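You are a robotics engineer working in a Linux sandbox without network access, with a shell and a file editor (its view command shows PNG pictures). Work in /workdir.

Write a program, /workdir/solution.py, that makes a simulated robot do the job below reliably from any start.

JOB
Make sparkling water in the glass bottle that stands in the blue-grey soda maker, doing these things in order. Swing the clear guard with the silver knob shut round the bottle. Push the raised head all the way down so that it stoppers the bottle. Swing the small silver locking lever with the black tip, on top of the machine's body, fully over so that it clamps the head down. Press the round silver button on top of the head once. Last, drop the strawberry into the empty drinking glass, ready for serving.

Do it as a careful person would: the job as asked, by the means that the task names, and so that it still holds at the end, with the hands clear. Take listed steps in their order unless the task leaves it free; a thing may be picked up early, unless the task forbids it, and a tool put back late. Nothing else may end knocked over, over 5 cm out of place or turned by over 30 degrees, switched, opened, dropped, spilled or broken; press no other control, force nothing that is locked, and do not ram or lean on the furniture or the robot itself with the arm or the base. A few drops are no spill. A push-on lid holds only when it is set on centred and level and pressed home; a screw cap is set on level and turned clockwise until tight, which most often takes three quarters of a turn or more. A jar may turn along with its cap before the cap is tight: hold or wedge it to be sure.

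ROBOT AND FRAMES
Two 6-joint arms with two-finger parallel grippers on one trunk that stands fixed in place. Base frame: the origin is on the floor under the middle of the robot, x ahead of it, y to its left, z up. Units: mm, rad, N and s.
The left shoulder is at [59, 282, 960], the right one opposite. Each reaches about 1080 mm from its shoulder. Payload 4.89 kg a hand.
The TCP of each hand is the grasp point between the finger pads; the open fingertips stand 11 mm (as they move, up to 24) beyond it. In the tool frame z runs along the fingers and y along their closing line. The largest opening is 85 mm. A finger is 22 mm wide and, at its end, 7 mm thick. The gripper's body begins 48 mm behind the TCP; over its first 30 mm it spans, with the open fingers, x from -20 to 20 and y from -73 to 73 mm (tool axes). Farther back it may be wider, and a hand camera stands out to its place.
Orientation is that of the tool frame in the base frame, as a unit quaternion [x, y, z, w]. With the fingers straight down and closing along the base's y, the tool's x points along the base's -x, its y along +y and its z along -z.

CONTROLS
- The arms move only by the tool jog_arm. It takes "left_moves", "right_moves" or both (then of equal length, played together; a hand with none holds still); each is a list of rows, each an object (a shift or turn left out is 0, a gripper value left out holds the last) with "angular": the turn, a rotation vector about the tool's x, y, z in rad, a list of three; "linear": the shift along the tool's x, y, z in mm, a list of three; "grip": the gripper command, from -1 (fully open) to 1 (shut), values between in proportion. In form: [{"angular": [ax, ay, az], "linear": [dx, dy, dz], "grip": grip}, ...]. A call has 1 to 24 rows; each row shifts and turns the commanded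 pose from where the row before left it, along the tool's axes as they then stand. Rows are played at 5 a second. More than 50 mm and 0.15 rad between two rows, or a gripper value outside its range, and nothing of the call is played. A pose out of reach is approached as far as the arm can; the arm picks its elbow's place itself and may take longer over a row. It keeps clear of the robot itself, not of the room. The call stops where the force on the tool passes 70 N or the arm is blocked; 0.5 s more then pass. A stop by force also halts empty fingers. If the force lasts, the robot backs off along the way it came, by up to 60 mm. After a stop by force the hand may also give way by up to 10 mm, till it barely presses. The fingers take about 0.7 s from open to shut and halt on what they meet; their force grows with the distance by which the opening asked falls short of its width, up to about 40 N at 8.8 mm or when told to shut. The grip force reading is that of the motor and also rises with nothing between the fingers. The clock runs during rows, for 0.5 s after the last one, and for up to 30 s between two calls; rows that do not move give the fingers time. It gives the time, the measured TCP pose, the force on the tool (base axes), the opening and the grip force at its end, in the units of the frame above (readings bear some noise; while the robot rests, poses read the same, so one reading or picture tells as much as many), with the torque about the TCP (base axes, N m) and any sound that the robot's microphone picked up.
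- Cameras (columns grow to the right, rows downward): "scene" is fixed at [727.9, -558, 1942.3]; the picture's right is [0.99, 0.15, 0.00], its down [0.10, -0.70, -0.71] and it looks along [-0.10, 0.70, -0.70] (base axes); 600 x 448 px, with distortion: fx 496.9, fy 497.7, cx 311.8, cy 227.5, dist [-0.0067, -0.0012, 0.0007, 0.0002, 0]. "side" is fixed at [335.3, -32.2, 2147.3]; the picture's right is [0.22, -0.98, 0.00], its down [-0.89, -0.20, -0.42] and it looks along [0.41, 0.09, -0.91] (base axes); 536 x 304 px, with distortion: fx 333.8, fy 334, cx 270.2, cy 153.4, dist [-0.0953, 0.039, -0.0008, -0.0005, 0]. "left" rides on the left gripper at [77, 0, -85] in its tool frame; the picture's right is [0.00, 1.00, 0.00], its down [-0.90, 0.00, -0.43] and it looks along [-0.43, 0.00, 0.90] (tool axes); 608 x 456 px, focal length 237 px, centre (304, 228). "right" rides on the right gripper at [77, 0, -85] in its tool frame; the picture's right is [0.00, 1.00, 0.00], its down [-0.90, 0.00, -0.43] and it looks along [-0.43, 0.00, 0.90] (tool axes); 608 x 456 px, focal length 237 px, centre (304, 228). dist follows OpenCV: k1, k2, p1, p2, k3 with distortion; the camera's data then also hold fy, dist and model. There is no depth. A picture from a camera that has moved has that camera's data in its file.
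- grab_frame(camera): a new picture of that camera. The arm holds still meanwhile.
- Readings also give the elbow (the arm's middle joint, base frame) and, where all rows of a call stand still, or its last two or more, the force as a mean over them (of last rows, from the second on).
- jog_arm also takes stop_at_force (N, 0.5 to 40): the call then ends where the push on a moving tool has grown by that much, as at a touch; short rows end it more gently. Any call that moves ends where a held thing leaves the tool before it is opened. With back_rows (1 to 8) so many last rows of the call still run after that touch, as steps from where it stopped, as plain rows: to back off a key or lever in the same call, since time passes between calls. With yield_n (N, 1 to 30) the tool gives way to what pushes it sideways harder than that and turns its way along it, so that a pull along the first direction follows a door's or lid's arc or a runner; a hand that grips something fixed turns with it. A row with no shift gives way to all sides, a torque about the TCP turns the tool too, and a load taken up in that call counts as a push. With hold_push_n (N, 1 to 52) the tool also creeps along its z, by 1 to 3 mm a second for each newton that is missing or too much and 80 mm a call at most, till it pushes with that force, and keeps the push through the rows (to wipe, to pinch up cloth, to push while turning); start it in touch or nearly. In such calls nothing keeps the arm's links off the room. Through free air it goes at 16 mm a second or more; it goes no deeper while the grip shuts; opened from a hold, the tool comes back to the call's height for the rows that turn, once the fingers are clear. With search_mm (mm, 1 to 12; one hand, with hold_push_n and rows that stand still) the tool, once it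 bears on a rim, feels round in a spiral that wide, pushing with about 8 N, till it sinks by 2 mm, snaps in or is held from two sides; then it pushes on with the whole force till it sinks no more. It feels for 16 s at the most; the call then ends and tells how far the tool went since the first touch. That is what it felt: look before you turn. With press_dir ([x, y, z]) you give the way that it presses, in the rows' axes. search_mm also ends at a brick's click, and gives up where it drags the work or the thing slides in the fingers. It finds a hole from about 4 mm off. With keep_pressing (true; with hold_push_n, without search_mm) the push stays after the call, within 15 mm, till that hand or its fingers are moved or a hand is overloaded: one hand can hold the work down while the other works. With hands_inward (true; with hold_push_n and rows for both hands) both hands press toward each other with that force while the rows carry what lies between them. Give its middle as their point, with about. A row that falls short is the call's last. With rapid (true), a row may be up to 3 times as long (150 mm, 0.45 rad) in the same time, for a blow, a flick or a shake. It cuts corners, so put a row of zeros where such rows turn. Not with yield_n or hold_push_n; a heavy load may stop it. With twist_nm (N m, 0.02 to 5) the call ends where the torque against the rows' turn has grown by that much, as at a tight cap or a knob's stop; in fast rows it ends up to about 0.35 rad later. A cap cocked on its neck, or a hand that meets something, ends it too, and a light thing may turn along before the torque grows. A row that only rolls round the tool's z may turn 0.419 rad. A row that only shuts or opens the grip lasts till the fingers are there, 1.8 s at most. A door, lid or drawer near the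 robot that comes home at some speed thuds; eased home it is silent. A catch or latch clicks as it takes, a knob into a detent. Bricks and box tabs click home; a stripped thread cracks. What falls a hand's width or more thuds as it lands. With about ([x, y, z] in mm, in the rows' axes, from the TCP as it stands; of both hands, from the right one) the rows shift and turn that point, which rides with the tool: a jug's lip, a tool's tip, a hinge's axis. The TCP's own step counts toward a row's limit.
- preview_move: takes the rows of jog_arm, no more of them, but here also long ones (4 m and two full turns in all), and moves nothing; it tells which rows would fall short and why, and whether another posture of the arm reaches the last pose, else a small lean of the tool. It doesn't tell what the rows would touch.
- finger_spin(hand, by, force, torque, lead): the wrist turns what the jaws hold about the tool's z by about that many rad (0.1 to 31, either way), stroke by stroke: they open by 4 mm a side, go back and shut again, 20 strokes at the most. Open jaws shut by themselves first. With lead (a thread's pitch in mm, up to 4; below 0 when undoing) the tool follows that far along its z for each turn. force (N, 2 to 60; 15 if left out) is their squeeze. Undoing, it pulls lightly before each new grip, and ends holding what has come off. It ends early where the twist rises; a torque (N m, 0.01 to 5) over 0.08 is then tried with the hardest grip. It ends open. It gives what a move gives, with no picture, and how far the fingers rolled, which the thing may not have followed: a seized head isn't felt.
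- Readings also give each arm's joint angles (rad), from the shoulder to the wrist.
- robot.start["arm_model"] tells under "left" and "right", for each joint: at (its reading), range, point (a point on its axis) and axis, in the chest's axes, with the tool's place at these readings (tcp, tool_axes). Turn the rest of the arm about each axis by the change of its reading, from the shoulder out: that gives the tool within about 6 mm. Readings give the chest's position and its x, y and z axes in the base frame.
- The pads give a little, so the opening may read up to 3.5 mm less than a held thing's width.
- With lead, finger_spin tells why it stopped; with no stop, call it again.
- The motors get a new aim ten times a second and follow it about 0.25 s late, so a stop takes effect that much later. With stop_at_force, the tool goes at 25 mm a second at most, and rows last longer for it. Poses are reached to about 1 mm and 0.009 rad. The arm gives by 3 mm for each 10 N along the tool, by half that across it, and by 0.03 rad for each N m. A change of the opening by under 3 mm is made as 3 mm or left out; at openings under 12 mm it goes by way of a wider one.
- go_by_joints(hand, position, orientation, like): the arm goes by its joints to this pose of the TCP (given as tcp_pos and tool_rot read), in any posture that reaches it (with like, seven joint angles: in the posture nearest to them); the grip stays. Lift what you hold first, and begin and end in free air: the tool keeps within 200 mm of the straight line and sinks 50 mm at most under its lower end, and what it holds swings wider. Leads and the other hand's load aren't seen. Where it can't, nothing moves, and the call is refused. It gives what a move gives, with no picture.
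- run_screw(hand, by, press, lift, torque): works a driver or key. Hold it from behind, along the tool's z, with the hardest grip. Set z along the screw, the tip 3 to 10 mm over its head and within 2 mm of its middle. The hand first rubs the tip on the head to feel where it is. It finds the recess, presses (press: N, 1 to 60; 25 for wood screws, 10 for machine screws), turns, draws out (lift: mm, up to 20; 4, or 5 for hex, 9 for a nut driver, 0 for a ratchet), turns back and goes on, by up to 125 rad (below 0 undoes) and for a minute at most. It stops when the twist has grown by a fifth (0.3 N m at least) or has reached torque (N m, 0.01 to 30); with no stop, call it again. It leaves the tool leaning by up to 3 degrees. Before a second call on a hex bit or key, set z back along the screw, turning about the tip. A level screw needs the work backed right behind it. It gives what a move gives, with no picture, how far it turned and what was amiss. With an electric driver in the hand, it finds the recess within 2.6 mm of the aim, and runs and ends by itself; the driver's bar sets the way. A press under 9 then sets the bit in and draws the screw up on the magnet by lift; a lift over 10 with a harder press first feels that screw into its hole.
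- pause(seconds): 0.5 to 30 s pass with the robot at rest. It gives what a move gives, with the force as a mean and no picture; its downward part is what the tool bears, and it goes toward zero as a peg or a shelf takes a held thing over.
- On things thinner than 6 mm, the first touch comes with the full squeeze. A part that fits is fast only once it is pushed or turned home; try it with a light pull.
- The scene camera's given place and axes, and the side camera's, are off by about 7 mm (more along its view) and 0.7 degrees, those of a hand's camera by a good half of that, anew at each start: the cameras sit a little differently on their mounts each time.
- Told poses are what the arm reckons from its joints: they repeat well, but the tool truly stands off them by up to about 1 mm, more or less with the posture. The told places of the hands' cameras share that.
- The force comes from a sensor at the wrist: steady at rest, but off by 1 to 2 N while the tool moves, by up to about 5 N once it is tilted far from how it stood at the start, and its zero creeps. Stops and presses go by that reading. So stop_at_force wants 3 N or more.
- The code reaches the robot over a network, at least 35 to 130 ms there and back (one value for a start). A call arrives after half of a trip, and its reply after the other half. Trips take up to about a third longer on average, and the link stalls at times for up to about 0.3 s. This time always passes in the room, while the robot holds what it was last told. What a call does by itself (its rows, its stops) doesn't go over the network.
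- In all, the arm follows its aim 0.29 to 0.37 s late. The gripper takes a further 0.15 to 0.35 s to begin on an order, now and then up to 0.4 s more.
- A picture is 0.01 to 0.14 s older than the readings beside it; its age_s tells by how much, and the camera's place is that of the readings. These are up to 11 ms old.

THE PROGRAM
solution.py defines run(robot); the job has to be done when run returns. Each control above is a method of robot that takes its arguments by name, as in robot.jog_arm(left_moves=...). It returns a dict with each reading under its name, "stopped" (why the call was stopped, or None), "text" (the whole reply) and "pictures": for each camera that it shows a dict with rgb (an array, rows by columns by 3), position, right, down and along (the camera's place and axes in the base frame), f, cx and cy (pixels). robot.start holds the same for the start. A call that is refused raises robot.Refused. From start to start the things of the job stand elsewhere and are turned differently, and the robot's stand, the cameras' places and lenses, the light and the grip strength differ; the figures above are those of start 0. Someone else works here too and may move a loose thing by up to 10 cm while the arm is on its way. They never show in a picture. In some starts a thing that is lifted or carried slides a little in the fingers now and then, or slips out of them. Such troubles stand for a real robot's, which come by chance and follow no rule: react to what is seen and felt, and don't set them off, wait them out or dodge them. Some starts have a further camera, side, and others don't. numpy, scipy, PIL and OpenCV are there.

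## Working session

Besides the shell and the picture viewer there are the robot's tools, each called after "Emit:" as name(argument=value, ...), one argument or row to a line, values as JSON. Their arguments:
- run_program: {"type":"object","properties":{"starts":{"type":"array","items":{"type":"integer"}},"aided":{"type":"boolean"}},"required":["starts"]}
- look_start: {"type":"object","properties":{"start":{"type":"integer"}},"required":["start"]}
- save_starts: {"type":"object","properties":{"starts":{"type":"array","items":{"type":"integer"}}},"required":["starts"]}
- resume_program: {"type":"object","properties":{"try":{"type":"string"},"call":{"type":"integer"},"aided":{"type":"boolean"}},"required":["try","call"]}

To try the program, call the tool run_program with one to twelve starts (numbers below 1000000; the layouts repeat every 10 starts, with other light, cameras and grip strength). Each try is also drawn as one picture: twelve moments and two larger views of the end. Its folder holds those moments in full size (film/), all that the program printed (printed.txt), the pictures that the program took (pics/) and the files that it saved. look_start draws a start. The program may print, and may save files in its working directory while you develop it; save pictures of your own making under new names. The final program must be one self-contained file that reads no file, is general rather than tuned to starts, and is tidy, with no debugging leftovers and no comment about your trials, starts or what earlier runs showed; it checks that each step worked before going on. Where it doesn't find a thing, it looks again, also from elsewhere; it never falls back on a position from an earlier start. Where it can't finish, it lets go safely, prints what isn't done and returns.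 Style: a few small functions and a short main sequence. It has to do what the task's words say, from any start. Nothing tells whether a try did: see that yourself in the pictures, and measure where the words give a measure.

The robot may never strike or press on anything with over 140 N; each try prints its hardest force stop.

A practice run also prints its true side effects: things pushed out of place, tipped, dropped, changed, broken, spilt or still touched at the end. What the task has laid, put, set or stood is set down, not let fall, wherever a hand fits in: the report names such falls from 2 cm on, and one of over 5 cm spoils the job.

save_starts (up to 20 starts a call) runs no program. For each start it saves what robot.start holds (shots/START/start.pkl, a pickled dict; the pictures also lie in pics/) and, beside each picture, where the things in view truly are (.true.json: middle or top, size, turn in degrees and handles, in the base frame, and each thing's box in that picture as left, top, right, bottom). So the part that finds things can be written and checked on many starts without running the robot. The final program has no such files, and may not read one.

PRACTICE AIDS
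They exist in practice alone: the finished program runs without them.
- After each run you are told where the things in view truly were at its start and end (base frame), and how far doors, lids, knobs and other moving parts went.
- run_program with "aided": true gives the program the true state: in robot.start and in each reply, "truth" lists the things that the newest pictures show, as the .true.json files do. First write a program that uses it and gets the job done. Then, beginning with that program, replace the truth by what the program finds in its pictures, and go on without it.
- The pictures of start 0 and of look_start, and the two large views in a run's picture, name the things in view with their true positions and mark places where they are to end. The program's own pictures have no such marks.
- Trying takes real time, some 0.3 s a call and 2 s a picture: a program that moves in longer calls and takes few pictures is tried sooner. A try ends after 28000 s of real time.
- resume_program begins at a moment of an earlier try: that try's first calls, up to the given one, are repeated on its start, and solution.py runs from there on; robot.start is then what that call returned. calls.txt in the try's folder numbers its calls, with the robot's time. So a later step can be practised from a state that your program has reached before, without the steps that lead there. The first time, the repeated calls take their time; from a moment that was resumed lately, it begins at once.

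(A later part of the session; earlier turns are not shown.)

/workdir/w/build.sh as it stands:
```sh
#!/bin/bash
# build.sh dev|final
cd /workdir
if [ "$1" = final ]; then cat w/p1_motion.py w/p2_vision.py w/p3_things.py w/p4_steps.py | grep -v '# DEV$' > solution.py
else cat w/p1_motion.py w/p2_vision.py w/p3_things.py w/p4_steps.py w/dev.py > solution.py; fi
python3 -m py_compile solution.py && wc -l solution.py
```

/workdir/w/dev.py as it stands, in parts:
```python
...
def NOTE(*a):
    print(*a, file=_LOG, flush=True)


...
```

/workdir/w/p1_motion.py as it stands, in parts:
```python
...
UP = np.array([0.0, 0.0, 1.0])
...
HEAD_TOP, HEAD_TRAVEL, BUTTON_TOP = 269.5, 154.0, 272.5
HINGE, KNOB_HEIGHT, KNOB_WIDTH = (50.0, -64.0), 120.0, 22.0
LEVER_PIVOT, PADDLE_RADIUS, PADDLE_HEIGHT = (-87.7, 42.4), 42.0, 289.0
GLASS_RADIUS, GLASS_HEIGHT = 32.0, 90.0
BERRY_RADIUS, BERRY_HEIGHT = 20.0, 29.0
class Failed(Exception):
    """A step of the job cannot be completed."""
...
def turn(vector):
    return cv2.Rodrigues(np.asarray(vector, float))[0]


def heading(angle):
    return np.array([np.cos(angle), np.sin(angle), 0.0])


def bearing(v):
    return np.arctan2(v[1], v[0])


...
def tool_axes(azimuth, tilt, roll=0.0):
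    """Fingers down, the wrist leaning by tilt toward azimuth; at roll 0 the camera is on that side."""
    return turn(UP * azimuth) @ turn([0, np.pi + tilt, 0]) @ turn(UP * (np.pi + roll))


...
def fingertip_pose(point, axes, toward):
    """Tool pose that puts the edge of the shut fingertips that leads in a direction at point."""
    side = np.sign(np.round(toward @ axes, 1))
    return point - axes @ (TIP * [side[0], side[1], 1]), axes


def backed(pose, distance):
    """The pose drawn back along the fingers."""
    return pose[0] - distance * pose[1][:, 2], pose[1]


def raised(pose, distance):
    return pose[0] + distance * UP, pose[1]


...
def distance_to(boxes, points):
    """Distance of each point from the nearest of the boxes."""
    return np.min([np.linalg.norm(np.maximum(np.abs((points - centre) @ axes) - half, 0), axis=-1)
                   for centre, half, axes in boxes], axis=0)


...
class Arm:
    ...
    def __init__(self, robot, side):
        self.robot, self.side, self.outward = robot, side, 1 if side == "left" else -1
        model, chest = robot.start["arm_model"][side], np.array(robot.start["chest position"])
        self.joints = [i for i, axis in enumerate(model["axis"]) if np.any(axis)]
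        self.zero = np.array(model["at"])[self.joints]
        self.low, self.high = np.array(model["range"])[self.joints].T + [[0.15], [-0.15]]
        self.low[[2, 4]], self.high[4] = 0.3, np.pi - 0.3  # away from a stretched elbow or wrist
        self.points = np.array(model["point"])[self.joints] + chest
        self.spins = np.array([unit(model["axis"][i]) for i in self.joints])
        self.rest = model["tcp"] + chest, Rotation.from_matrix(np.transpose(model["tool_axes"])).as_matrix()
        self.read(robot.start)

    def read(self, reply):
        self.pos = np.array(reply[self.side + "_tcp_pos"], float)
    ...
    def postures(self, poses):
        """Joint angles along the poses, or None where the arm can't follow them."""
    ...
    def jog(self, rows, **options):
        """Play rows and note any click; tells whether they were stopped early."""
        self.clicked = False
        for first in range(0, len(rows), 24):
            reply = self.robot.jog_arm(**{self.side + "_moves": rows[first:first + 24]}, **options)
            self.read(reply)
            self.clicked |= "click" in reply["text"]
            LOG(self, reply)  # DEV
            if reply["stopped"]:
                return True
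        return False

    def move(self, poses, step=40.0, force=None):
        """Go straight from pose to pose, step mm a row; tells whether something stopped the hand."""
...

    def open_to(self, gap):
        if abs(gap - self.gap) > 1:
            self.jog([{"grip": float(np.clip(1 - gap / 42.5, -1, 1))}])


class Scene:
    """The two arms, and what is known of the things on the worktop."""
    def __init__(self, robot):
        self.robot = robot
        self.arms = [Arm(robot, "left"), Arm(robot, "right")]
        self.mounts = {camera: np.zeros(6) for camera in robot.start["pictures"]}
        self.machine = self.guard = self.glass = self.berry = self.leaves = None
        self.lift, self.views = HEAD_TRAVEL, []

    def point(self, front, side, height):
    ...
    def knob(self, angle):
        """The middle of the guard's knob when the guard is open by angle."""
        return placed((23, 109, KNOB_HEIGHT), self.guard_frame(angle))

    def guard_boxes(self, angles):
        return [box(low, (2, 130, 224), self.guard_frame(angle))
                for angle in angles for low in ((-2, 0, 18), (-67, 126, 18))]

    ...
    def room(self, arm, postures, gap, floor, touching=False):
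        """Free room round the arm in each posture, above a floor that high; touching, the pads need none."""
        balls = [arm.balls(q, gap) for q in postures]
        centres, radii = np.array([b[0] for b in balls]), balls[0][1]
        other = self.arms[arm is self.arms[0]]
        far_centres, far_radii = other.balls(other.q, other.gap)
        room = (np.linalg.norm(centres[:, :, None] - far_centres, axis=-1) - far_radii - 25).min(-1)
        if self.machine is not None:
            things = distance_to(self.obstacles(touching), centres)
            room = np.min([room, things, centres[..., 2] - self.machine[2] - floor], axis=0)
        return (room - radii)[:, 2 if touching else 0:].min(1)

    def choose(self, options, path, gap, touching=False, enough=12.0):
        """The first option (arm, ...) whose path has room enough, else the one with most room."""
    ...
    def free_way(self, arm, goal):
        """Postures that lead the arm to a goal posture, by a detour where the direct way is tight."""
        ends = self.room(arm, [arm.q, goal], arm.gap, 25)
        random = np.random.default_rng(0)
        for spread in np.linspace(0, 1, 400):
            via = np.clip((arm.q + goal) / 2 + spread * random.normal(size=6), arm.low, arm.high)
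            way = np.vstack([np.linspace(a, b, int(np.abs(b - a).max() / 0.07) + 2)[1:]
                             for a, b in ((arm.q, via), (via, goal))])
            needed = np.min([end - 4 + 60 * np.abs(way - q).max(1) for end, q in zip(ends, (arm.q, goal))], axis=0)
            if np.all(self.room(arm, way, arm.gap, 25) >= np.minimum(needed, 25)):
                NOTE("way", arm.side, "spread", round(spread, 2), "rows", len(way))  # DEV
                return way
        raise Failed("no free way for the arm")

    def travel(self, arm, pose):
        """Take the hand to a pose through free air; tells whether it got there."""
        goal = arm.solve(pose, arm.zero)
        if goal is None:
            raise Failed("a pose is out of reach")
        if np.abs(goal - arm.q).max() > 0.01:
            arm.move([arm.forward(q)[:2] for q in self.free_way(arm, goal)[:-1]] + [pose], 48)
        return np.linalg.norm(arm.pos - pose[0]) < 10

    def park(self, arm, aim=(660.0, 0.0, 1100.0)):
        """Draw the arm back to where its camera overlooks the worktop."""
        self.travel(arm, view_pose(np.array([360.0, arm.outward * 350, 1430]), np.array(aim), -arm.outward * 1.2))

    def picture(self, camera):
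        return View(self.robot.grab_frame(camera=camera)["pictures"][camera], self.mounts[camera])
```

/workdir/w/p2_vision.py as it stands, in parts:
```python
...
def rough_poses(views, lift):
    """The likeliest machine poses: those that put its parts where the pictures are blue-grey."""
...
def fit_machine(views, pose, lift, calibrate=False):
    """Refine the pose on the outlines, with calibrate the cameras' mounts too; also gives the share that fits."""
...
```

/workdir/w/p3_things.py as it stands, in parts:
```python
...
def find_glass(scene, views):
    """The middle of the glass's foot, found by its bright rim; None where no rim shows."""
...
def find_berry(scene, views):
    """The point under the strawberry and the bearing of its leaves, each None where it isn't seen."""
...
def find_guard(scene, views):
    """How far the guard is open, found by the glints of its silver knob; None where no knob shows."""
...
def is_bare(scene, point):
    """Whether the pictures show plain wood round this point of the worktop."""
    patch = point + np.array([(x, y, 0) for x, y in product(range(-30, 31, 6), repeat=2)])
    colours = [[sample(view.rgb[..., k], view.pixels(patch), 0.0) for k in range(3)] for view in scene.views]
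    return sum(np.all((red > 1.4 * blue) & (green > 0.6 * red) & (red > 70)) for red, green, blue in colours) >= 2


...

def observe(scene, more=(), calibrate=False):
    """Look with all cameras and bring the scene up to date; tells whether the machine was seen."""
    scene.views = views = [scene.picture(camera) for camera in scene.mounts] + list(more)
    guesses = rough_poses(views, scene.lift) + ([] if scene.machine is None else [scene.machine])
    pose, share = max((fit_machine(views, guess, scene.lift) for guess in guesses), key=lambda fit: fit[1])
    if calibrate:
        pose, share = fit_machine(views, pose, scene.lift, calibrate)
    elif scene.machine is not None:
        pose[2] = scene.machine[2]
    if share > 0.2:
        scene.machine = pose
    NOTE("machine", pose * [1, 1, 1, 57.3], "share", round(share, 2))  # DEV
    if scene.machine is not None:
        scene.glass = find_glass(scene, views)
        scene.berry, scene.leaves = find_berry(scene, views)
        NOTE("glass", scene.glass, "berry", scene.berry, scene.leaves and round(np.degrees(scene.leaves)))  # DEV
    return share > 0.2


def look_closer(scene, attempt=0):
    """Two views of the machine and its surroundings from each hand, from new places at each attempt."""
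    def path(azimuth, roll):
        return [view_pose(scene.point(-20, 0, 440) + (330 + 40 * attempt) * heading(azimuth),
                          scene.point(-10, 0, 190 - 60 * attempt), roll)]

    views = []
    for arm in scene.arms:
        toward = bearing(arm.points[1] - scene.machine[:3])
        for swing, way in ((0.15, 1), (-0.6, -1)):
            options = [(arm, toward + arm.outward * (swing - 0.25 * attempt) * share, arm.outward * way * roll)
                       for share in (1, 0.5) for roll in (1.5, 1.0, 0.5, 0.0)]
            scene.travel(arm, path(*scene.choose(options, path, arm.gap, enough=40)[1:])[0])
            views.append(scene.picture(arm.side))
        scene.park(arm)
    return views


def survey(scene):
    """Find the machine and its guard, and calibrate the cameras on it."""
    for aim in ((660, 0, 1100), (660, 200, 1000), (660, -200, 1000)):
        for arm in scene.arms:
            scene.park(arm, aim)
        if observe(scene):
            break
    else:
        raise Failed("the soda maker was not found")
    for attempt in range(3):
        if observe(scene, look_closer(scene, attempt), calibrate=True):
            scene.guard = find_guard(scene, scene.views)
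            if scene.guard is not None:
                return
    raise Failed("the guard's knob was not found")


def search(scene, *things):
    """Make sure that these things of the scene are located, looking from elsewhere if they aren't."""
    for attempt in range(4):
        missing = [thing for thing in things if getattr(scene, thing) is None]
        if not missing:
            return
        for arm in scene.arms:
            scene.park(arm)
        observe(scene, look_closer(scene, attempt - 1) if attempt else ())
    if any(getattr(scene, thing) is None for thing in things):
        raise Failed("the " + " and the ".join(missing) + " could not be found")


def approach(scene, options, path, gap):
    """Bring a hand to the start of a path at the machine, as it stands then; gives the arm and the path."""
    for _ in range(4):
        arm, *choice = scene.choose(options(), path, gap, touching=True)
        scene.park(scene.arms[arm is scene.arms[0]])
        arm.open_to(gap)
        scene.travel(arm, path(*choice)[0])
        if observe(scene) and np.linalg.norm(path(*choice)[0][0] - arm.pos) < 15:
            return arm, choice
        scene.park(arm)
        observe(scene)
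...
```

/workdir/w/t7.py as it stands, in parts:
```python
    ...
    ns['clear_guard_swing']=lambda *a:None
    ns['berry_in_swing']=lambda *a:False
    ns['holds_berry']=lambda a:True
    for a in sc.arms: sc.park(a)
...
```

View /workdir/w/a.png

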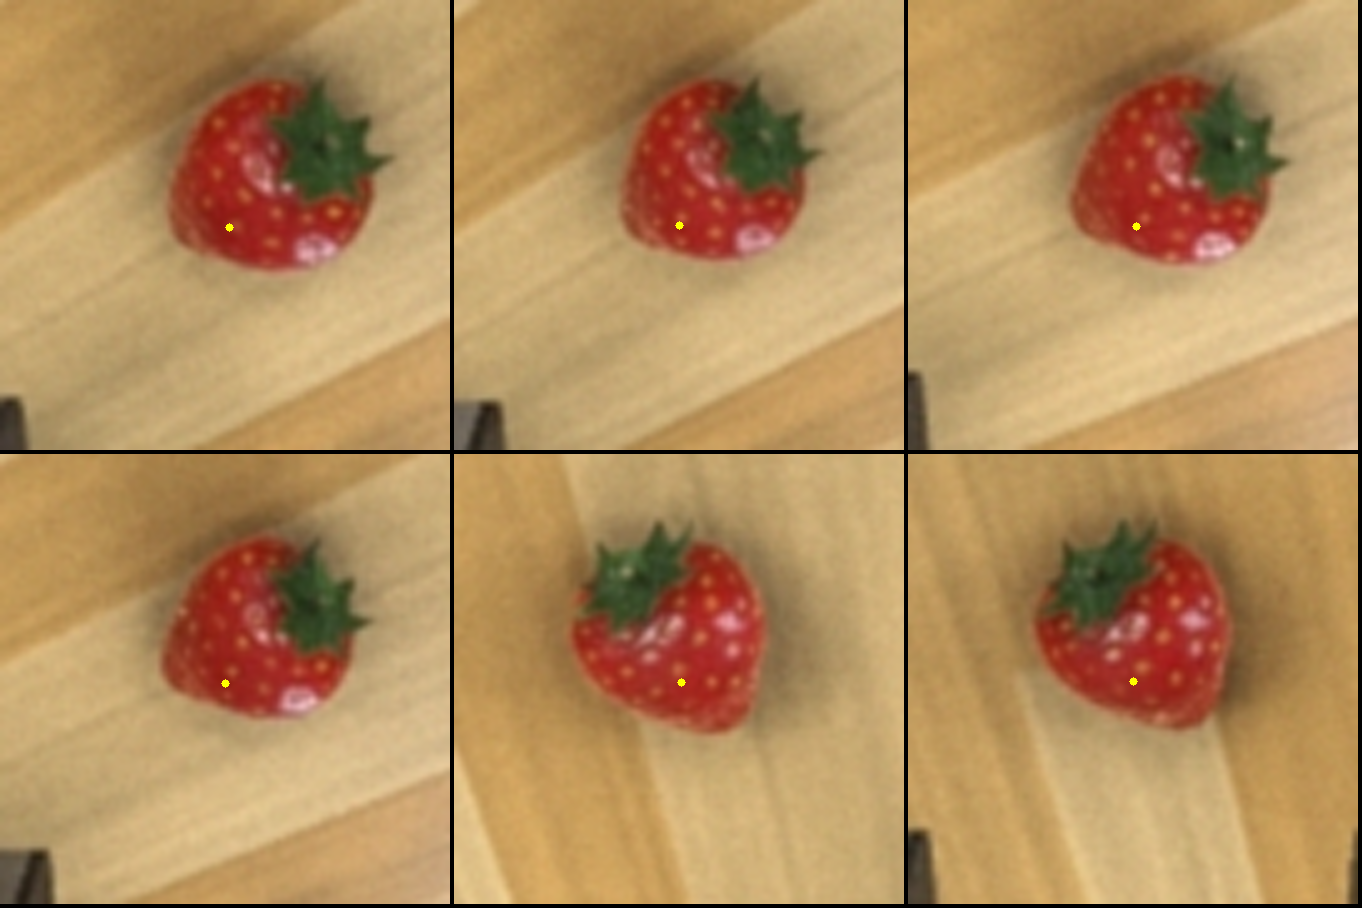

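```bash
cd /workdir && python3 - <<'E'
p='w/p1_motion.py';s=open(p).read()
s=s.replace('''        self.read(robot.start)

    def read''','''        self.clicked = False
        self.read(robot.start)

    def read''')
s=s.replace('''    def open_to(self, gap):
        if abs(gap - self.gap) > 1:
            self.jog([{"grip": float(np.clip(1 - gap / 42.5, -1, 1))}])
''','''    def open_to(self, *gaps):
        """Take the fingers to each of these openings in turn."""
        self.jog([{"grip": float(np.clip(1 - gap / 42.5, -1, 1))} for gap in gaps])
''')
s=s.replace('''        self.lift, self.views = HEAD_TRAVEL, []
''','''        self.lift, self.views, self.seen = HEAD_TRAVEL, [], set()

    def other(self, arm):
        return self.arms[arm is self.arms[0]]
''')
s=s.replace("other = self.arms[arm is self.arms[0]]\n        far","other = self.other(arm)\n        far")
s=s.replace("ends = self.room(arm, [arm.q, goal], arm.gap, 25)","ends = self.room(arm, [arm.q, goal], arm.gap, 50)")
s=s.replace("self.room(arm, way, arm.gap, 25) >=","self.room(arm, way, arm.gap, 50) >=")
s=s.replace('''"""Take the hand to a pose through free air; tells whether it got there."""''','''"""Take the hand to a pose through free air."""''')
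s=s.replace("if np.abs(goal - arm.q).max() > 0.01:","if np.abs(goal - arm.q).max() > 0.025:")
s=s.replace("        return np.linalg.norm(arm.pos - pose[0]) < 10\n","")
open(p,'w').write(s)

p='w/p3_things.py';s=open(p).read()
a=s.index('def observe(');b=s.index('def look_closer(')
s=s[:a]+'''def observe(scene, more=(), calibrate=False):
    """Look with all cameras and bring the scene up to date; gives the names of the things that were seen."""
    scene.views = views = [scene.picture(camera) for camera in scene.mounts] + list(more)
    guesses = rough_poses(views, scene.lift) + ([] if scene.machine is None else [scene.machine])
    pose, share = max((fit_machine(views, guess, scene.lift) for guess in guesses), key=lambda fit: fit[1])
    if calibrate:
        pose, share = fit_machine(views, pose, scene.lift, calibrate)
    elif scene.machine is not None:
        pose[2] = scene.machine[2]
    scene.seen = set()
    NOTE("machine", pose * [1, 1, 1, 57.3], "share", round(share, 2))  # DEV
    if share > 0.2:
        scene.machine = pose
        scene.seen.add("machine")
    if scene.machine is not None:
        glass, (berry, leaves) = find_glass(scene, views), find_berry(scene, views)
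        NOTE("glass", glass, "berry", berry, leaves and round(np.degrees(leaves)))  # DEV
        if glass is not None:
            scene.glass = glass
            scene.seen.add("glass")
        if berry is not None:
            scene.berry, scene.leaves = berry, leaves
            scene.seen.add("strawberry")
    return scene.seen


'''+s[b:]
a=s.index('def survey(')
s=s[:a]+'''def survey(scene):
    """Find the machine and its guard, and calibrate the cameras on it."""
    for aim in ((660, 0, 1100), (660, 200, 1000), (660, -200, 1000)):
        for arm in scene.arms:
            scene.park(arm, aim)
        if "machine" in observe(scene):
            break
    else:
        raise Failed("the soda maker was not found")
    for attempt in range(3):
        if "machine" in observe(scene, look_closer(scene, attempt), calibrate=True):
            scene.guard = find_guard(scene, scene.views)
            if scene.guard is not None:
                return
    raise Failed("the guard's knob was not found")


def search(scene, *things):
    """Make sure that the latest look shows these things, looking again and from elsewhere where it doesn't."""
    for attempt in range(4):
        if scene.seen.issuperset(things):
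            return
        for arm in scene.arms:
            scene.park(arm)
        observe(scene, look_closer(scene, attempt - 1) if attempt else ())
    if not scene.seen.issuperset(things):
        raise Failed("the " + " and the ".join(set(things) - scene.seen) + " could not be found")


def line_up(scene, arm, thing, path, choice):
    """Bring the hand to the start of a path to a thing; tells whether the thing is then still seen there."""
    scene.park(scene.other(arm))
    scene.travel(arm, path(*choice)[0])
    return thing in observe(scene) and np.linalg.norm(path(*choice)[0][0] - arm.pos) < 12


def approach(scene, options, path, gap):
    """Line a hand up for one of the optional paths at the machine; gives the arm and the option."""
    for _ in range(4):
        search(scene, "machine")
        arm, *choice = scene.choose(options, path, gap, touching=True)
        arm.open_to(gap)
        if line_up(scene, arm, "machine", path, choice):
            return arm, choice
    raise Failed("the hand could not be lined up with the machine")
'''
open(p,'w').write(s)
E
cat > w/p4_steps.py <<'E'


# ---------------------------------------------------------------- the soda maker

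def shut_guard(scene):
    """Take the guard by its knob and ease it shut."""
    def grasp(angle, tilt, roll):
        return backed((scene.knob(angle), tool_axes(scene.machine[3] - angle, tilt, roll)), 17)

    def path(*choice):
        swing = [grasp(angle, *choice) for angle in np.linspace(scene.guard, 0.08, 12)]
        return [raised(backed(swing[0], 15), 50)] + swing + [backed(swing[-1], 70)]

    options = list(product(scene.arms, (0.6, 0.4, 0.8, 1.0), (0.0, np.pi)))
    for _ in range(4):
        clear_guard_swing(scene)
        arm, choice = approach(scene, options, path, 45)
        if in_guard_swing(scene, scene.berry, BERRY_RADIUS):
            continue
        start, *swing, _ = path(*choice)
        if not arm.move([start, swing[0]], 5, force=6):
            arm.open_to(KNOB_WIDTH - 4)
            if abs(arm.gap - KNOB_WIDTH) < 3 and not arm.move(swing, 5, force=15):
                arm.move([grasp(-0.07, *choice)], 1.5, force=6)
            arm.open_to(45)
        arm.move([backed((arm.pos, arm.axes), 70)])
        scene.guard = None
        scene.park(arm)
        observe(scene)
        scene.guard = find_guard(scene, scene.views)
        if scene.guard is None:
            survey(scene)
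        if scene.guard < 0.07:
            return
    raise Failed("the guard does not stay shut")


def lower_head(scene):
    """Push the head down to its stop with the shut fingertips, beside the button."""
    def press(height, side, swing, tilt):
        return fingertip_pose(scene.point(18, side, height), tool_axes(scene.machine[3] + swing, tilt), -UP)

    def path(*choice):
        return [press(HEAD_TOP + scene.lift + 30, *choice), press(HEAD_TOP + scene.lift, *choice)]

    options = list(product(scene.arms, (-38, 38), (0.0, 0.6, -0.6, 1.2, -1.2), (0.8, 1.0)))
    arm, choice = approach(scene, options, path, 0)
    if not arm.move([path(*choice)[0], press(HEAD_TOP + 10, *choice)], 5, force=20):
        arm.move([press(HEAD_TOP - 12, *choice)], 1.5, force=14)
    scene.lift = max(arm.pos[2] - press(HEAD_TOP, *choice)[0][2], 0.0)
    NOTE("lift", arm.pos[2] - press(HEAD_TOP, *choice)[0][2])  # DEV
    arm.move([raised((arm.pos, arm.axes), 50)])
    if scene.lift > 5:
        raise Failed(f"the head stopped {scene.lift:.0f} mm short")


def lock_head(scene):
    """Push the lever's black tip round its arc until it comes up against its stop."""
    def push(angle, swing, tilt, roll):
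        yaw = scene.machine[3]
        point = (scene.point(*LEVER_PIVOT, PADDLE_HEIGHT) + PADDLE_RADIUS * heading(yaw + angle)
                 + 3 * heading(yaw + angle + np.pi / 2))
        return fingertip_pose(point, tool_axes(yaw + np.pi / 2 + swing, tilt, roll), heading(yaw - np.pi / 4))

    def path(*choice):
        arc = [push(angle, *choice) for angle in np.linspace(1.83, 0.12, 13)]
        return [raised(arc[0], 50)] + arc

    options = list(product(scene.arms[::-1], (0.0, -0.3, 0.3), (0.7, 0.9, 0.5), (np.pi / 2, -np.pi / 2)))
    for _ in range(3):
        arm, choice = approach(scene, options, path, 0)
        felt = arm.move(path(*choice), 4, force=8) or arm.move([push(-0.2, *choice)], 1.2, force=5)
        outward = heading(scene.machine[3] + np.pi / 2)
        short = (arm.pos - push(0, *choice)[0]) @ outward
        NOTE("lever", felt, short)  # DEV
        clear = arm.pos + 8 * outward, arm.axes
        arm.move([clear, raised(clear, 50)], 15)
        if felt and abs(short) < 5:
            return
    raise Failed("the lever did not come up against its stop")


def press_button(scene):
    """Press the button, once, until it bottoms."""
    def press(height, swing, tilt, roll):
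        return fingertip_pose(scene.point(0, 0, height), tool_axes(scene.machine[3] + swing, tilt, roll), -UP)

    def path(*choice):
        return [press(BUTTON_TOP + 55, *choice), press(BUTTON_TOP + 8, *choice)]

    options = list(product(scene.arms[::-1], (np.pi / 2, 0.8, 0.0, -0.8), (0.7, 0.9), (np.pi / 2, -np.pi / 2)))
    arm, choice = approach(scene, options, path, 0)
    arm.move(path(*choice), 15)
    felt = arm.move([press(BUTTON_TOP - 10, *choice)], 1.2, force=6)
    depth = press(BUTTON_TOP, *choice)[0][2] - arm.pos[2]
    NOTE("button", felt, depth, arm.clicked)  # DEV
    pressed = arm.clicked or (felt and 0 < depth < 5)
    arm.move([path(*choice)[0]], 15)
    scene.park(arm)
    observe(scene)
    if not pressed:
        raise Failed("the button did not click")


# ---------------------------------------------------------------- the strawberry

def berry_path(point, azimuth, tilt):
    """Tool poses down to where the ends of the pads hold a strawberry that lies on point."""
    hold = backed((point + UP * BERRY_HEIGHT / 2, tool_axes(azimuth, tilt)), 13 + 9 * abs(tilt))
    return [backed(hold, 85), backed(hold, 35), hold]


def hand_options(arms, along):
    """Ways (arm, azimuth, tilt) to hold a hand, the upright ones that close across a bearing first."""
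    options = product(arms, along + np.radians(np.arange(0, 360, 15)), (0.0, 0.25, -0.25, 0.45, -0.45))
    return sorted(options, key=lambda o: round(abs(np.sin(o[1] - along)) + abs(o[2]), 2) + 0.1 * np.cos(o[1]))


def keep_hold(arm):
    """Renew a grip on the strawberry that has slackened; tells whether the strawberry is held."""
    if 18 < arm.gap < 42 and arm.squeeze < 1.5:
        arm.open_to(arm.gap - 3.5)
    return arm.gap > 15 and arm.squeeze > 1.0


def pick_berry(scene, arms):
    """Take the strawberry lightly with one of the arms and lift it; gives that arm, or None after a miss."""
    def path(*choice):
        return berry_path(scene.berry, *choice)

    arm, *choice = scene.choose(hand_options(arms, np.pi if scene.leaves is None else scene.leaves), path, 54)
    arm.open_to(54)
    if not line_up(scene, arm, "strawberry", path, choice):
        return None
    start, near, hold = path(*choice)
    arm.move([start, near], 20)
    if not arm.move([hold], 4, force=5):
        for gap in np.arange(41, 22, -1.25):
            arm.open_to(gap + 3.5, gap)  # the jaws take no step under 3 mm
            if arm.squeeze > 3:
                break
    if not arm.move([near], 6) and keep_hold(arm):
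        arm.move([start], 15)
        return arm
    withdraw(scene, arm)
    return None


def withdraw(scene, arm):
    """Open the fingers, draw them back and look at what they have left."""
    arm.open_to(max(arm.gap, 48))
    arm.move([backed((arm.pos, arm.axes), 70)], 20)
    observe(scene)


def in_guard_swing(scene, point, radius):
    """Whether the guard, in shutting, would come near a thing of that radius on this point of the worktop."""
    swept = scene.guard_boxes(np.linspace(0, scene.guard, 40))
    return distance_to(swept, point + UP * 20) < radius + 5


def set_down(scene, arm):
    """Lay the held strawberry on a bare place close by, out of the guard's swing."""
    def path(k):
        hold = backed((spots[k] + UP * BERRY_HEIGHT / 2, arm.axes), 12)
        return [backed(hold, 85), backed(hold, 15), hold]

    below = np.r_[(arm.pos + 98 * arm.axes[:, 2])[:2], scene.machine[2]]
    spots = [below + length * heading(angle) for length in (40, 60, 80, 110, 150) for angle in np.arange(0, 6.2, 0.3)]
    spots = [spot for spot in spots if not in_guard_swing(scene, spot, 45) and is_bare(scene, spot)]
    start, near, hold = path(scene.choose([(arm, k) for k in range(len(spots))], path, 48, enough=25)[1])
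    scene.travel(arm, start)
    if keep_hold(arm) and not arm.move([near], 15):
        arm.move([hold], 2, force=3)
    withdraw(scene, arm)


def clear_guard_swing(scene):
    """Set the strawberry aside if the guard would sweep it along."""
    for _ in range(6):
        search(scene, "strawberry", "glass")
        if in_guard_swing(scene, scene.glass, GLASS_RADIUS):
            raise Failed("the glass stands in the guard's way")
        if not in_guard_swing(scene, scene.berry, BERRY_RADIUS):
            return
        arm = pick_berry(scene, scene.arms)
        if arm:
            set_down(scene, arm)
    raise Failed("the strawberry still lies in the guard's way")


def release_path(scene, azimuth, tilt):
    """Tool poses down to where the fingertips are just above the glass's rim."""
    return berry_path(scene.glass + UP * GLASS_HEIGHT, azimuth, tilt)


def drop_into_glass(scene, arm):
    """Carry the held strawberry to the glass and let go over its rim."""
    def path(*choice):
        return release_path(scene, *choice)

    for _ in range(4):
        held = bearing(arm.axes[:, 0])
        options = sorted(hand_options([arm], held), key=lambda o: 4 * abs(o[2]) - np.cos(o[1] - held))
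        choice = scene.choose(options, path, 48, touching=True)[1:]
        lined_up = line_up(scene, arm, "glass", path, choice)
        if not keep_hold(arm):
            break
        if lined_up:
            start, near, release = path(*choice)
            if not arm.move([start, near], 15) and not arm.move([release], 4, force=4):
                observe(scene)
                if np.linalg.norm(path(*choice)[2][0] - arm.pos) < 8:
                    break
            arm.move([start], 15)
    else:
        set_down(scene, arm)
    withdraw(scene, arm)


def serve_berry(scene):
    """Get the strawberry into the glass, taking it up again wherever it lands."""
    for _ in range(8):
        search(scene, "strawberry", "glass")
        if np.linalg.norm(scene.berry - scene.glass) < GLASS_RADIUS - 5:
            return
        arms = [arm for arm in sorted(scene.arms, key=lambda arm: -arm.outward * scene.glass[1])
                if any(arm.postures(release_path(scene, *way)) for _, *way in hand_options([arm], np.pi))]
        arm = pick_berry(scene, arms)
        if arm:
            drop_into_glass(scene, arm)
    raise Failed("the strawberry did not end up in the glass")


# ---------------------------------------------------------------- the job

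def let_go(scene):
    """Leave both hands empty and clear of the work."""
    for arm in scene.arms:
        if keep_hold(arm):
            set_down(scene, arm)
        scene.park(arm)


def run(robot):
    scene = Scene(robot)
    steps = [(survey, "find the soda maker"), (shut_guard, "shut the guard"), (lower_head, "push the head down"),
             (lock_head, "swing the locking lever over"), (press_button, "press the button"),
             (serve_berry, "drop the strawberry into the glass")]
    try:
        while steps:
            NOTE("=====", steps[0][1])  # DEV
            steps[0][0](scene)
            steps.pop(0)
    except (Failed, robot.Refused) as trouble:
        print(f"Stopped: {trouble}. Not done: " + ", ".join(name for _, name in steps) + ".")
    try:
        let_go(scene)
    except (Failed, robot.Refused) as trouble:
        print(f"Not done: clear the hands ({trouble}).")
E
sed -i "s/ns\['observe'\]=.*/ns['observe']=lambda *a,**k:sc.seen; sc.seen={'machine','glass','strawberry'}/; s/'berry_in_swing'/'in_guard_swing'/; s/'holds_berry'/'keep_hold'/" w/t7.py
w/build.sh dev && python3 w/t7.py 0 1 2 3 4 5 6 7 8 9 2>&1 | grep -v "did not" | awk '!s[$0]++ || /==/ {print; if (/==/) delete s}' | cut -c1-150 | tr -s ' ' | tr '\n' ' ' | sed 's/== /\n/g'
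```

```text
860 solution.py

start 0  shut_guard  choose left [0.6 0. ] room 30  fake: out of comfortable reach left [ 754.82 229.68 1143.8 ]  lower_head  choose left [-38. 0. 0.8] room 19  lock_head  choose right [0. 0.7 1.57] room 29  press_button  choose right [1.57 0.7 1.57] room 25  serve_berry  choose right [2.65 0. ] room 43  choose right [2.65 0. ] room 24 rows 1157 cpu 1.3 
start 1  shut_guard  choose left [0.6 0. ] room 30  lower_head  choose left [-38. 0. 0.8] room 19  lock_head  choose right [0. 0.7 1.57] room 29  press_button  choose right [1.57 0.7 1.57] room 25  serve_berry  choose right [4.52 0. ] room 43  choose right [-1.76 0. ] room 26 rows 1126 cpu 1.0 
start 2  shut_guard  choose left [0.6 0. ] room 30  lower_head  choose left [-38. 0. 0.8] room 19  lock_head  choose right [0. 0.7 1.57] room 29  press_button  choose right [1.57 0.7 1.57] room 25  serve_berry  choose right [-3.02 0. ] room 43  choose right [-3.02 0. ] room 19 rows 1172 cpu 0.9 
start 3  shut_guard  choose left [0.6 0. ] room 30  lower_head  choose left [-38. 0. 0.8] room 19  lock_head  choose right [0. 0.7 1.57] room 29  press_button  choose right [1.57 0.7 1.57] room 25  serve_berry  choose right [4.21 0.45] room 19  choose right [-2.08 0. ] room 26 rows 1236 cpu 4.5 
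start 4  shut_guard  choose left [0.4 0. ] room 14  fake: out of comfortable reach left [ 779.04 254.9 1152.13]  lower_head  choose left [-38. 0. 1.] room 14  lock_head  choose right [0. 0.7 1.57] room 29  press_button  choose right [1.57 0.7 1.57] room 25  serve_berry  choose right [1.85 0. ] room 43  choose right [2.9 0.25] room 13 rows 1396 cpu 5.6 
start 5  shut_guard  choose left [0.6 0. ] room 30  lower_head  choose left [-38. 0. 0.8] room 19  lock_head  choose right [0. 0.7 1.57] room 29  press_button  choose right [1.57 0.7 1.57] room 25  serve_berry  choose right [2.69 0.25] room 42  choose right [2.95 0.25] room 15 rows 1264 cpu 3.4 
start 6  shut_guard  choose left [0.6 0. ] room 30  lower_head  choose left [-38. 0. 0.8] room 19  lock_head  choose right [0. 0.7 1.57] room 29  press_button  choose right [1.57 0.7 1.57] room 25  serve_berry  choose right [-2.9 0. ] room 18  choose right [-2.9 0.25] room 26  way right spread 0.57 rows 27  way right spread 0.69 rows 38 rows 1655 cpu 17.2 
start 7  shut_guard  choose left [0.6 0. ] room 30  lower_head  choose left [-38. 0. 0.8] room 19  lock_head  choose right [0. 0.7 1.57] room 29  press_button  choose right [1.57 0.7 1.57] room 25  serve_berry  choose right [-2.06 0. ] room 19  choose right [-2.06 0. ] room 26 rows 1117 cpu 0.8 
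start 8  shut_guard  choose left [0.6 0. ] room 30  lower_head  choose left [-38. 0. 0.8] room 19  lock_head  choose right [0. 0.7 1.57] room 29  press_button  choose right [1.57 0.7 1.57] room 25  serve_berry  choose right [2.15 0. ] room 43  choose right [3.19 0. ] room 19 rows 1507 cpu 9.9 
start 9  shut_guard  choose left [0.6 0. ] room 30  lower_head  choose left [-38. 0. 0.8] room 19  lock_head  choose right [0. 0.7 1.57] room 29  press_button  choose right [1.57 0.7 1.57] room 25  serve_berry  choose right [1.75 0. ] room 27  choose right [1.75 0. ] room 26 rows 1199 cpu 2.1 
```

Emit:
run_program(
  starts=[30,34,35],
)

```text
start 30: the program ran to its end; ended at 213 s after 115 calls; force stops 0; side effects: strawberry broken; picture: runs/009_start30/film.png
truly, at the start (base frame, mm): soda maker guard middle [713.0, 155.0, 1073.0], turned to 90.0 degrees (shut 0.0, open 120.0); soda maker head middle [781.0, 11.0, 1349.0], slid to 153.7 (shut 0.0, open 155.0); soda maker head lock middle [786.0, -88.0, 1231.0], turned to 90.0 degrees (shut 0.0, open 90.0); soda maker button middle [771.0, 21.0, 1377.0], slid to -0.0 (shut 0.0, open 2.0); strawberry middle [559.0, 24.0, 967.0], turned 152.0 degrees; juice glass middle [696.0, -120.0, 997.0], turned 71.0 degrees; cork middle [735.0, -255.0, 972.0], turned 135.0 degrees; carafe middle [778.0, 14.0, 1056.0], turned -135.0 degrees; soda maker middle [803.0, -11.0, 1186.0], turned -135.0 degrees; paper towel roll middle [469.0, 218.0, 789.0], turned 142.0 degrees
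truly, at the end (base frame, mm): soda maker guard middle [728.0, 34.0, 1073.0], turned to 0.0 degrees (shut 0.0, open 120.0); soda maker head middle [781.0, 11.0, 1196.0], slid to 0.7 (shut 0.0, open 155.0); soda maker head lock middle [786.0, -53.0, 1231.0], turned to 0.0 degrees (shut 0.0, open 90.0); soda maker button middle [771.0, 21.0, 1224.0], slid to -0.0 (shut 0.0, open 2.0); strawberry middle [698.0, -118.0, 976.0], turned 153.0 degrees; juice glass middle [696.0, -119.0, 997.0], turned 71.0 degrees
truly, parts that move: soda maker guard turns from 0 (shut) to 120 (open) degrees: 90 at the start, 0 to 90 on the way, 0 at the end; soda maker head slides from 0 (shut) to 155 (open) mm: 153.7 at the start, -0 to 153.7 on the way, 0.7 at the end; soda maker head lock turns from 0 (shut) to 90 (open) degrees: 90 at the start, -0 to 90 on the way, 0 at the end; soda maker button slides from 0 (shut) to 2 (open) mm: -0 at the start, -0 to 2.4 on the way, -0 at the end

start 34: the program ran to its end; ended at 207 s after 113 calls; force stops 0; side effects: none; picture: runs/009_start34/film.png
truly, at the start (base frame, mm): soda maker guard middle [748.0, 190.0, 1073.0], turned to 90.0 degrees (shut 0.0, open 120.0); soda maker head middle [816.0, 47.0, 1349.0], slid to 153.7 (shut 0.0, open 155.0); soda maker head lock middle [821.0, -53.0, 1231.0], turned to 90.0 degrees (shut 0.0, open 90.0); soda maker button middle [806.0, 57.0, 1377.0], slid to -0.0 (shut 0.0, open 2.0); strawberry middle [601.0, 71.0, 967.0], turned 106.0 degrees; juice glass middle [797.0, -114.0, 997.0], turned 87.0 degrees; cork middle [771.0, -219.0, 972.0], turned 135.0 degrees; carafe middle [813.0, 49.0, 1056.0], turned -135.0 degrees; paper towel roll middle [504.0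, 253.0, 789.0], turned 142.0 degrees
truly, at the end (base frame, mm): soda maker guard middle [763.0, 68.0, 1073.0], turned to 0.0 degrees (shut 0.0, open 120.0); soda maker head middle [816.0, 46.0, 1196.0], slid to 0.7 (shut 0.0, open 155.0); soda maker head lock middle [821.0, -18.0, 1231.0], turned to 0.0 degrees (shut 0.0, open 90.0); soda maker button middle [806.0, 56.0, 1224.0], slid to -0.0 (shut 0.0, open 2.0); strawberry middle [801.0, -104.0, 976.0], turned -171.0 degrees; juice glass middle [797.0, -114.0, 997.0], turned 87.0 degrees
truly, parts that move: soda maker guard turns from 0 (shut) to 120 (open) degrees: 90 at the start, 0 to 90 on the way, 0 at the end; soda maker head slides from 0 (shut) to 155 (open) mm: 153.7 at the start, -0 to 153.7 on the way, 0.7 at the end; soda maker head lock turns from 0 (shut) to 90 (open) degrees: 90 at the start, -0 to 90 on the way, 0 at the end; soda maker button slides from 0 (shut) to 2 (open) mm: -0 at the start, -0 to 2.3 on the way, -0 at the end

start 35: the program ran to its end; ended at 285 s after 161 calls; force stops 0; side effects: strawberry broken; picture: runs/009_start35/film.png
truly, at the start (base frame, mm): soda maker guard middle [677.0, 120.0, 1073.0], turned to 90.0 degrees (shut 0.0, open 120.0); soda maker head middle [745.0, -24.0, 1349.0], slid to 153.7 (shut 0.0, open 155.0); soda maker head lock middle [750.0, -124.0, 1231.0], turned to 90.0 degrees (shut 0.0, open 90.0); soda maker button middle [735.0, -14.0, 1377.0], slid to -0.0 (shut 0.0, open 2.0); strawberry middle [608.0, 58.0, 967.0], turned 154.0 degrees; juice glass middle [684.0, -145.0, 997.0], turned -175.0 degrees; cork middle [700.0, -290.0, 972.0], turned 135.0 degrees; soda maker middle [767.0, -46.0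, 1186.0], turned -135.0 degrees; carafe middle [742.0, -21.0, 1056.0], turned -135.0 degrees
truly, at the end (base frame, mm): soda maker guard middle [694.0, -1.0, 1073.0], turned to 0.0 degrees (shut 0.0, open 120.0); soda maker head middle [747.0, -24.0, 1196.0], slid to 0.7 (shut 0.0, open 155.0); soda maker head lock middle [751.0, -89.0, 1231.0], turned to 0.0 degrees (shut 0.0, open 90.0); soda maker button middle [737.0, -14.0, 1224.0], slid to -0.0 (shut 0.0, open 2.0); strawberry middle [688.0, -136.0, 976.0], turned 164.0 degrees; juice glass middle [684.0, -145.0, 997.0], turned -175.0 degrees
truly, parts that move: soda maker guard turns from 0 (shut) to 120 (open) degrees: 90 at the start, -0 to 90.3 on the way, 0 at the end; soda maker head slides from 0 (shut) to 155 (open) mm: 153.7 at the start, -0 to 153.7 on the way, 0.7 at the end; soda maker head lock turns from 0 (shut) to 90 (open) degrees: 90 at the start, -0 to 90 on the way, 0 at the end; soda maker button slides from 0 (shut) to 2 (open) mm: -0 at the start, -0 to 2.3 on the way, -0 at the end
```

```bash
cd /workdir && for s in 30 34; do echo "#### $s"; sed -n '/===== drop/,$p' runs/009_start$s/log.txt | grep -v "^peak\|^way" | cut -c1-230; done; cat runs/009_start30/printed.txt; ls runs/009_start30
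```

```text
#### 30
===== drop the strawberry into the glass
choose right [2.68 0.  ] room 43
  t 154.2 r [ 460.6 -312.5 1386.3] F [-0.7, 0.1, -0.9] gap 54.3 0.0
  t 159.4 r [ 556.9   25.2 1066.4] F [-0.2, -1.0, -0.6] gap 54.3 0.1
machine [770.93  20.72 952.94 134.57] share 0.55
glass [ 697.   -118.    952.94] berry [556.65  25.26 952.94] 153
  t 163.5 r [ 556.5   25.2 1015.3] F [0.1, -0.2, -0.5] gap 54.3 0.1
  t 166.0 r [556.2  24.7 980.4] F [0.1, -0.5, -0.1] gap 54.3 0.1
  t 167.6 r [556.2  24.7 980.4] F [0.3, -0.5, -0.2] gap 41.6 0.0
  t 169.1 r [556.2  24.7 980.4] F [0.3, -0.5, -0.4] gap 39.6 0.1
  t 170.9 r [556.2  24.7 980.4] F [0.1, -0.5, -0.3] gap 38.7 0.2
  t 172.7 r [556.2  24.7 980.4] F [0.2, -0.5, -0.2] gap 36.8 0.0
  t 174.5 r [556.2  24.7 980.4] F [0.3, -0.3, 0.1] gap 36.0 0.1
  t 176.2 r [556.2  24.7 980.4] F [0.3, -0.5, -0.3] gap 35.2 0.0
  t 178.1 r [556.2  24.7 980.4] F [0.4, -0.5, -0.3] gap 33.5 0.0
  t 180.1 r [556.2  24.7 980.5] F [0.4, -0.5, 0.1] gap 32.8 1.8
  t 182.1 r [556.2  24.7 980.8] F [0.4, -0.5, -0.1] gap 34.5 0.0 stopped in row 2 (right hand): the held thing left the tool; the commanded pose is now the measured one
  t 183.2 r [556.2  24.7 980.9] F [0.3, -0.5, -0.2] gap 31.6 0.2
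  t 185.0 r [556.1  24.7 980.9] F [0.2, -0.5, -0.1] gap 29.6 1.9
  t 187.2 r [556.4  24.8 981. ] F [0.2, -0.6, 0.3] gap 27.2 5.5 stopped in row 2 (right hand): the held thing left the tool; the commanded pose is now the measured one
  t 189.1 r [ 556.6   25.7 1014.7] F [-0.3, -0.5, -0.9] gap 27.2 6.3
  t 190.7 r [ 556.5   24.9 1066. ] F [0.1, -0.4, -1.5] gap 27.2 5.9
choose right [2.69 0.  ] room 21
  t 192.6 r [ 696.7 -118.2 1155.5] F [-0.2, -0.5, -1.2] gap 27.2 5.9
machine [772.    19.66 952.94 134.56] share 0.54
glass [ 695.5  -121.    952.94] berry None None
  t 196.9 r [ 695.8 -120.8 1105.2] F [-0.1, -0.3, -1.0] gap 27.2 6.3
  t 199.4 r [ 696.  -121.  1070.4] F [-0.1, -0.3, -0.5] gap 27.2 6.1
machine [772.47  19.4  952.94 134.77] share 0.54
glass [ 697.   -121.    952.94] berry None None
  t 204.2 r [ 696.  -120.9 1070.6] F [-0.3, -0.3, -0.5] gap 48.4 0.1
  t 205.8 r [ 695.5 -120.9 1140.4] F [0.0, -0.2, -1.4] gap 48.4 0.0
machine [772.7   19.57 952.94 134.31] share 0.58
glass [ 697.   -121.    952.94] berry [ 700.94 -119.38  952.94] None
  t 212.8 r [ 459.1 -309.9 1386.8] F [-1.2, 0.0, -2.0] gap 48.4 0.1
#### 34
===== drop the strawberry into the glass
choose right [1.65 0.  ] room 43
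  t 150.6 r [ 457.9 -310.9 1383.6] F [1.5, 0.1, -0.3] gap 54.4 0.1
  t 156.1 r [ 593.  -141.6 1201.9] F [0.5, -1.3, 0.3] gap 54.4 0.1
  t 159.6 r [ 599.4   73.4 1063.3] F [-0.4, -0.5, -0.2] gap 54.4 0.1
machine [805.25  54.11 951.35 136.96] share 0.5
glass [ 799.   -112.    951.35] berry [599.36  73.41 951.35] 109
  t 164.0 r [ 599.5   72.8 1013.1] F [-0.1, -0.6, 0.8] gap 54.4 0.0
  t 166.4 r [599.5  73.7 979.1] F [0.1, -0.2, -0.2] gap 54.4 0.0
  t 167.8 r [599.5  73.7 979.1] F [-0.2, -0.2, -0.1] gap 41.6 0.0
  t 169.3 r [599.5  73.7 979.1] F [-0.1, -0.3, -0.1] gap 39.6 0.1
  t 170.9 r [599.5  73.7 979.1] F [0.0, -0.3, -0.2] gap 38.9 0.0
  t 172.6 r [599.5  73.7 979.1] F [0.0, -0.6, 0.0] gap 36.7 0.1
  t 174.2 r [599.5  73.7 979.1] F [0.1, -0.5, 0.0] gap 35.6 0.1
  t 175.7 r [599.5  73.7 979.1] F [-0.1, -0.4, 0.3] gap 34.7 0.1
  t 177.2 r [599.5  73.7 979.1] F [-0.3, -0.4, 0.0] gap 34.0 0.0
  t 178.6 r [599.5  73.7 979.2] F [0.0, -0.4, 0.1] gap 32.8 1.0
  t 180.4 r [599.5  73.7 979.2] F [0.0, -0.3, 0.2] gap 32.0 3.3
  t 182.2 r [ 599.2   73.5 1013.7] F [0.2, -0.2, -0.4] gap 32.0 3.3
  t 183.6 r [ 600.    73.6 1064.2] F [-0.1, -0.2, -0.2] gap 32.0 2.8
choose right [2.96 0.25] room 12
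  t 189.3 r [ 774.9 -108.4 1152.1] F [-0.8, 0.1, -0.2] gap 32.0 3.1
machine [807.58  54.79 951.35 135.01] share 0.46
glass [ 797.5  -115.    951.35] berry [805.85 -19.04 951.35] None
  t 193.2 r [ 785.7 -112.2 1104.7] F [-0.2, 0.0, -0.3] gap 32.0 3.2
  t 195.7 r [ 793.4 -114.6 1069.9] F [-0.2, -0.1, 0.0] gap 32.0 3.5
machine [806.49  56.94 951.35 134.4 ] share 0.49
glass [ 799.   -115.    951.35] berry None None
  t 200.0 r [ 793.4 -114.7 1070.2] F [-0.3, -0.2, 0.0] gap 48.8 0.1
  t 201.4 r [ 776.5 -111.4 1138.4] F [0.1, 0.0, -0.4] gap 48.8 0.0
machine [807.04  53.98 951.35 135.08] share 0.48
glass [ 797.5  -115.    951.35] berry [804.79 -94.37 951.35] None
  t 207.2 r [ 460.9 -313.8 1386.2] F [1.4, 0.0, -0.7] gap 48.8 0.0
calls.txt
film
film.png
log.txt
pics
printed.txt
solution.py
```

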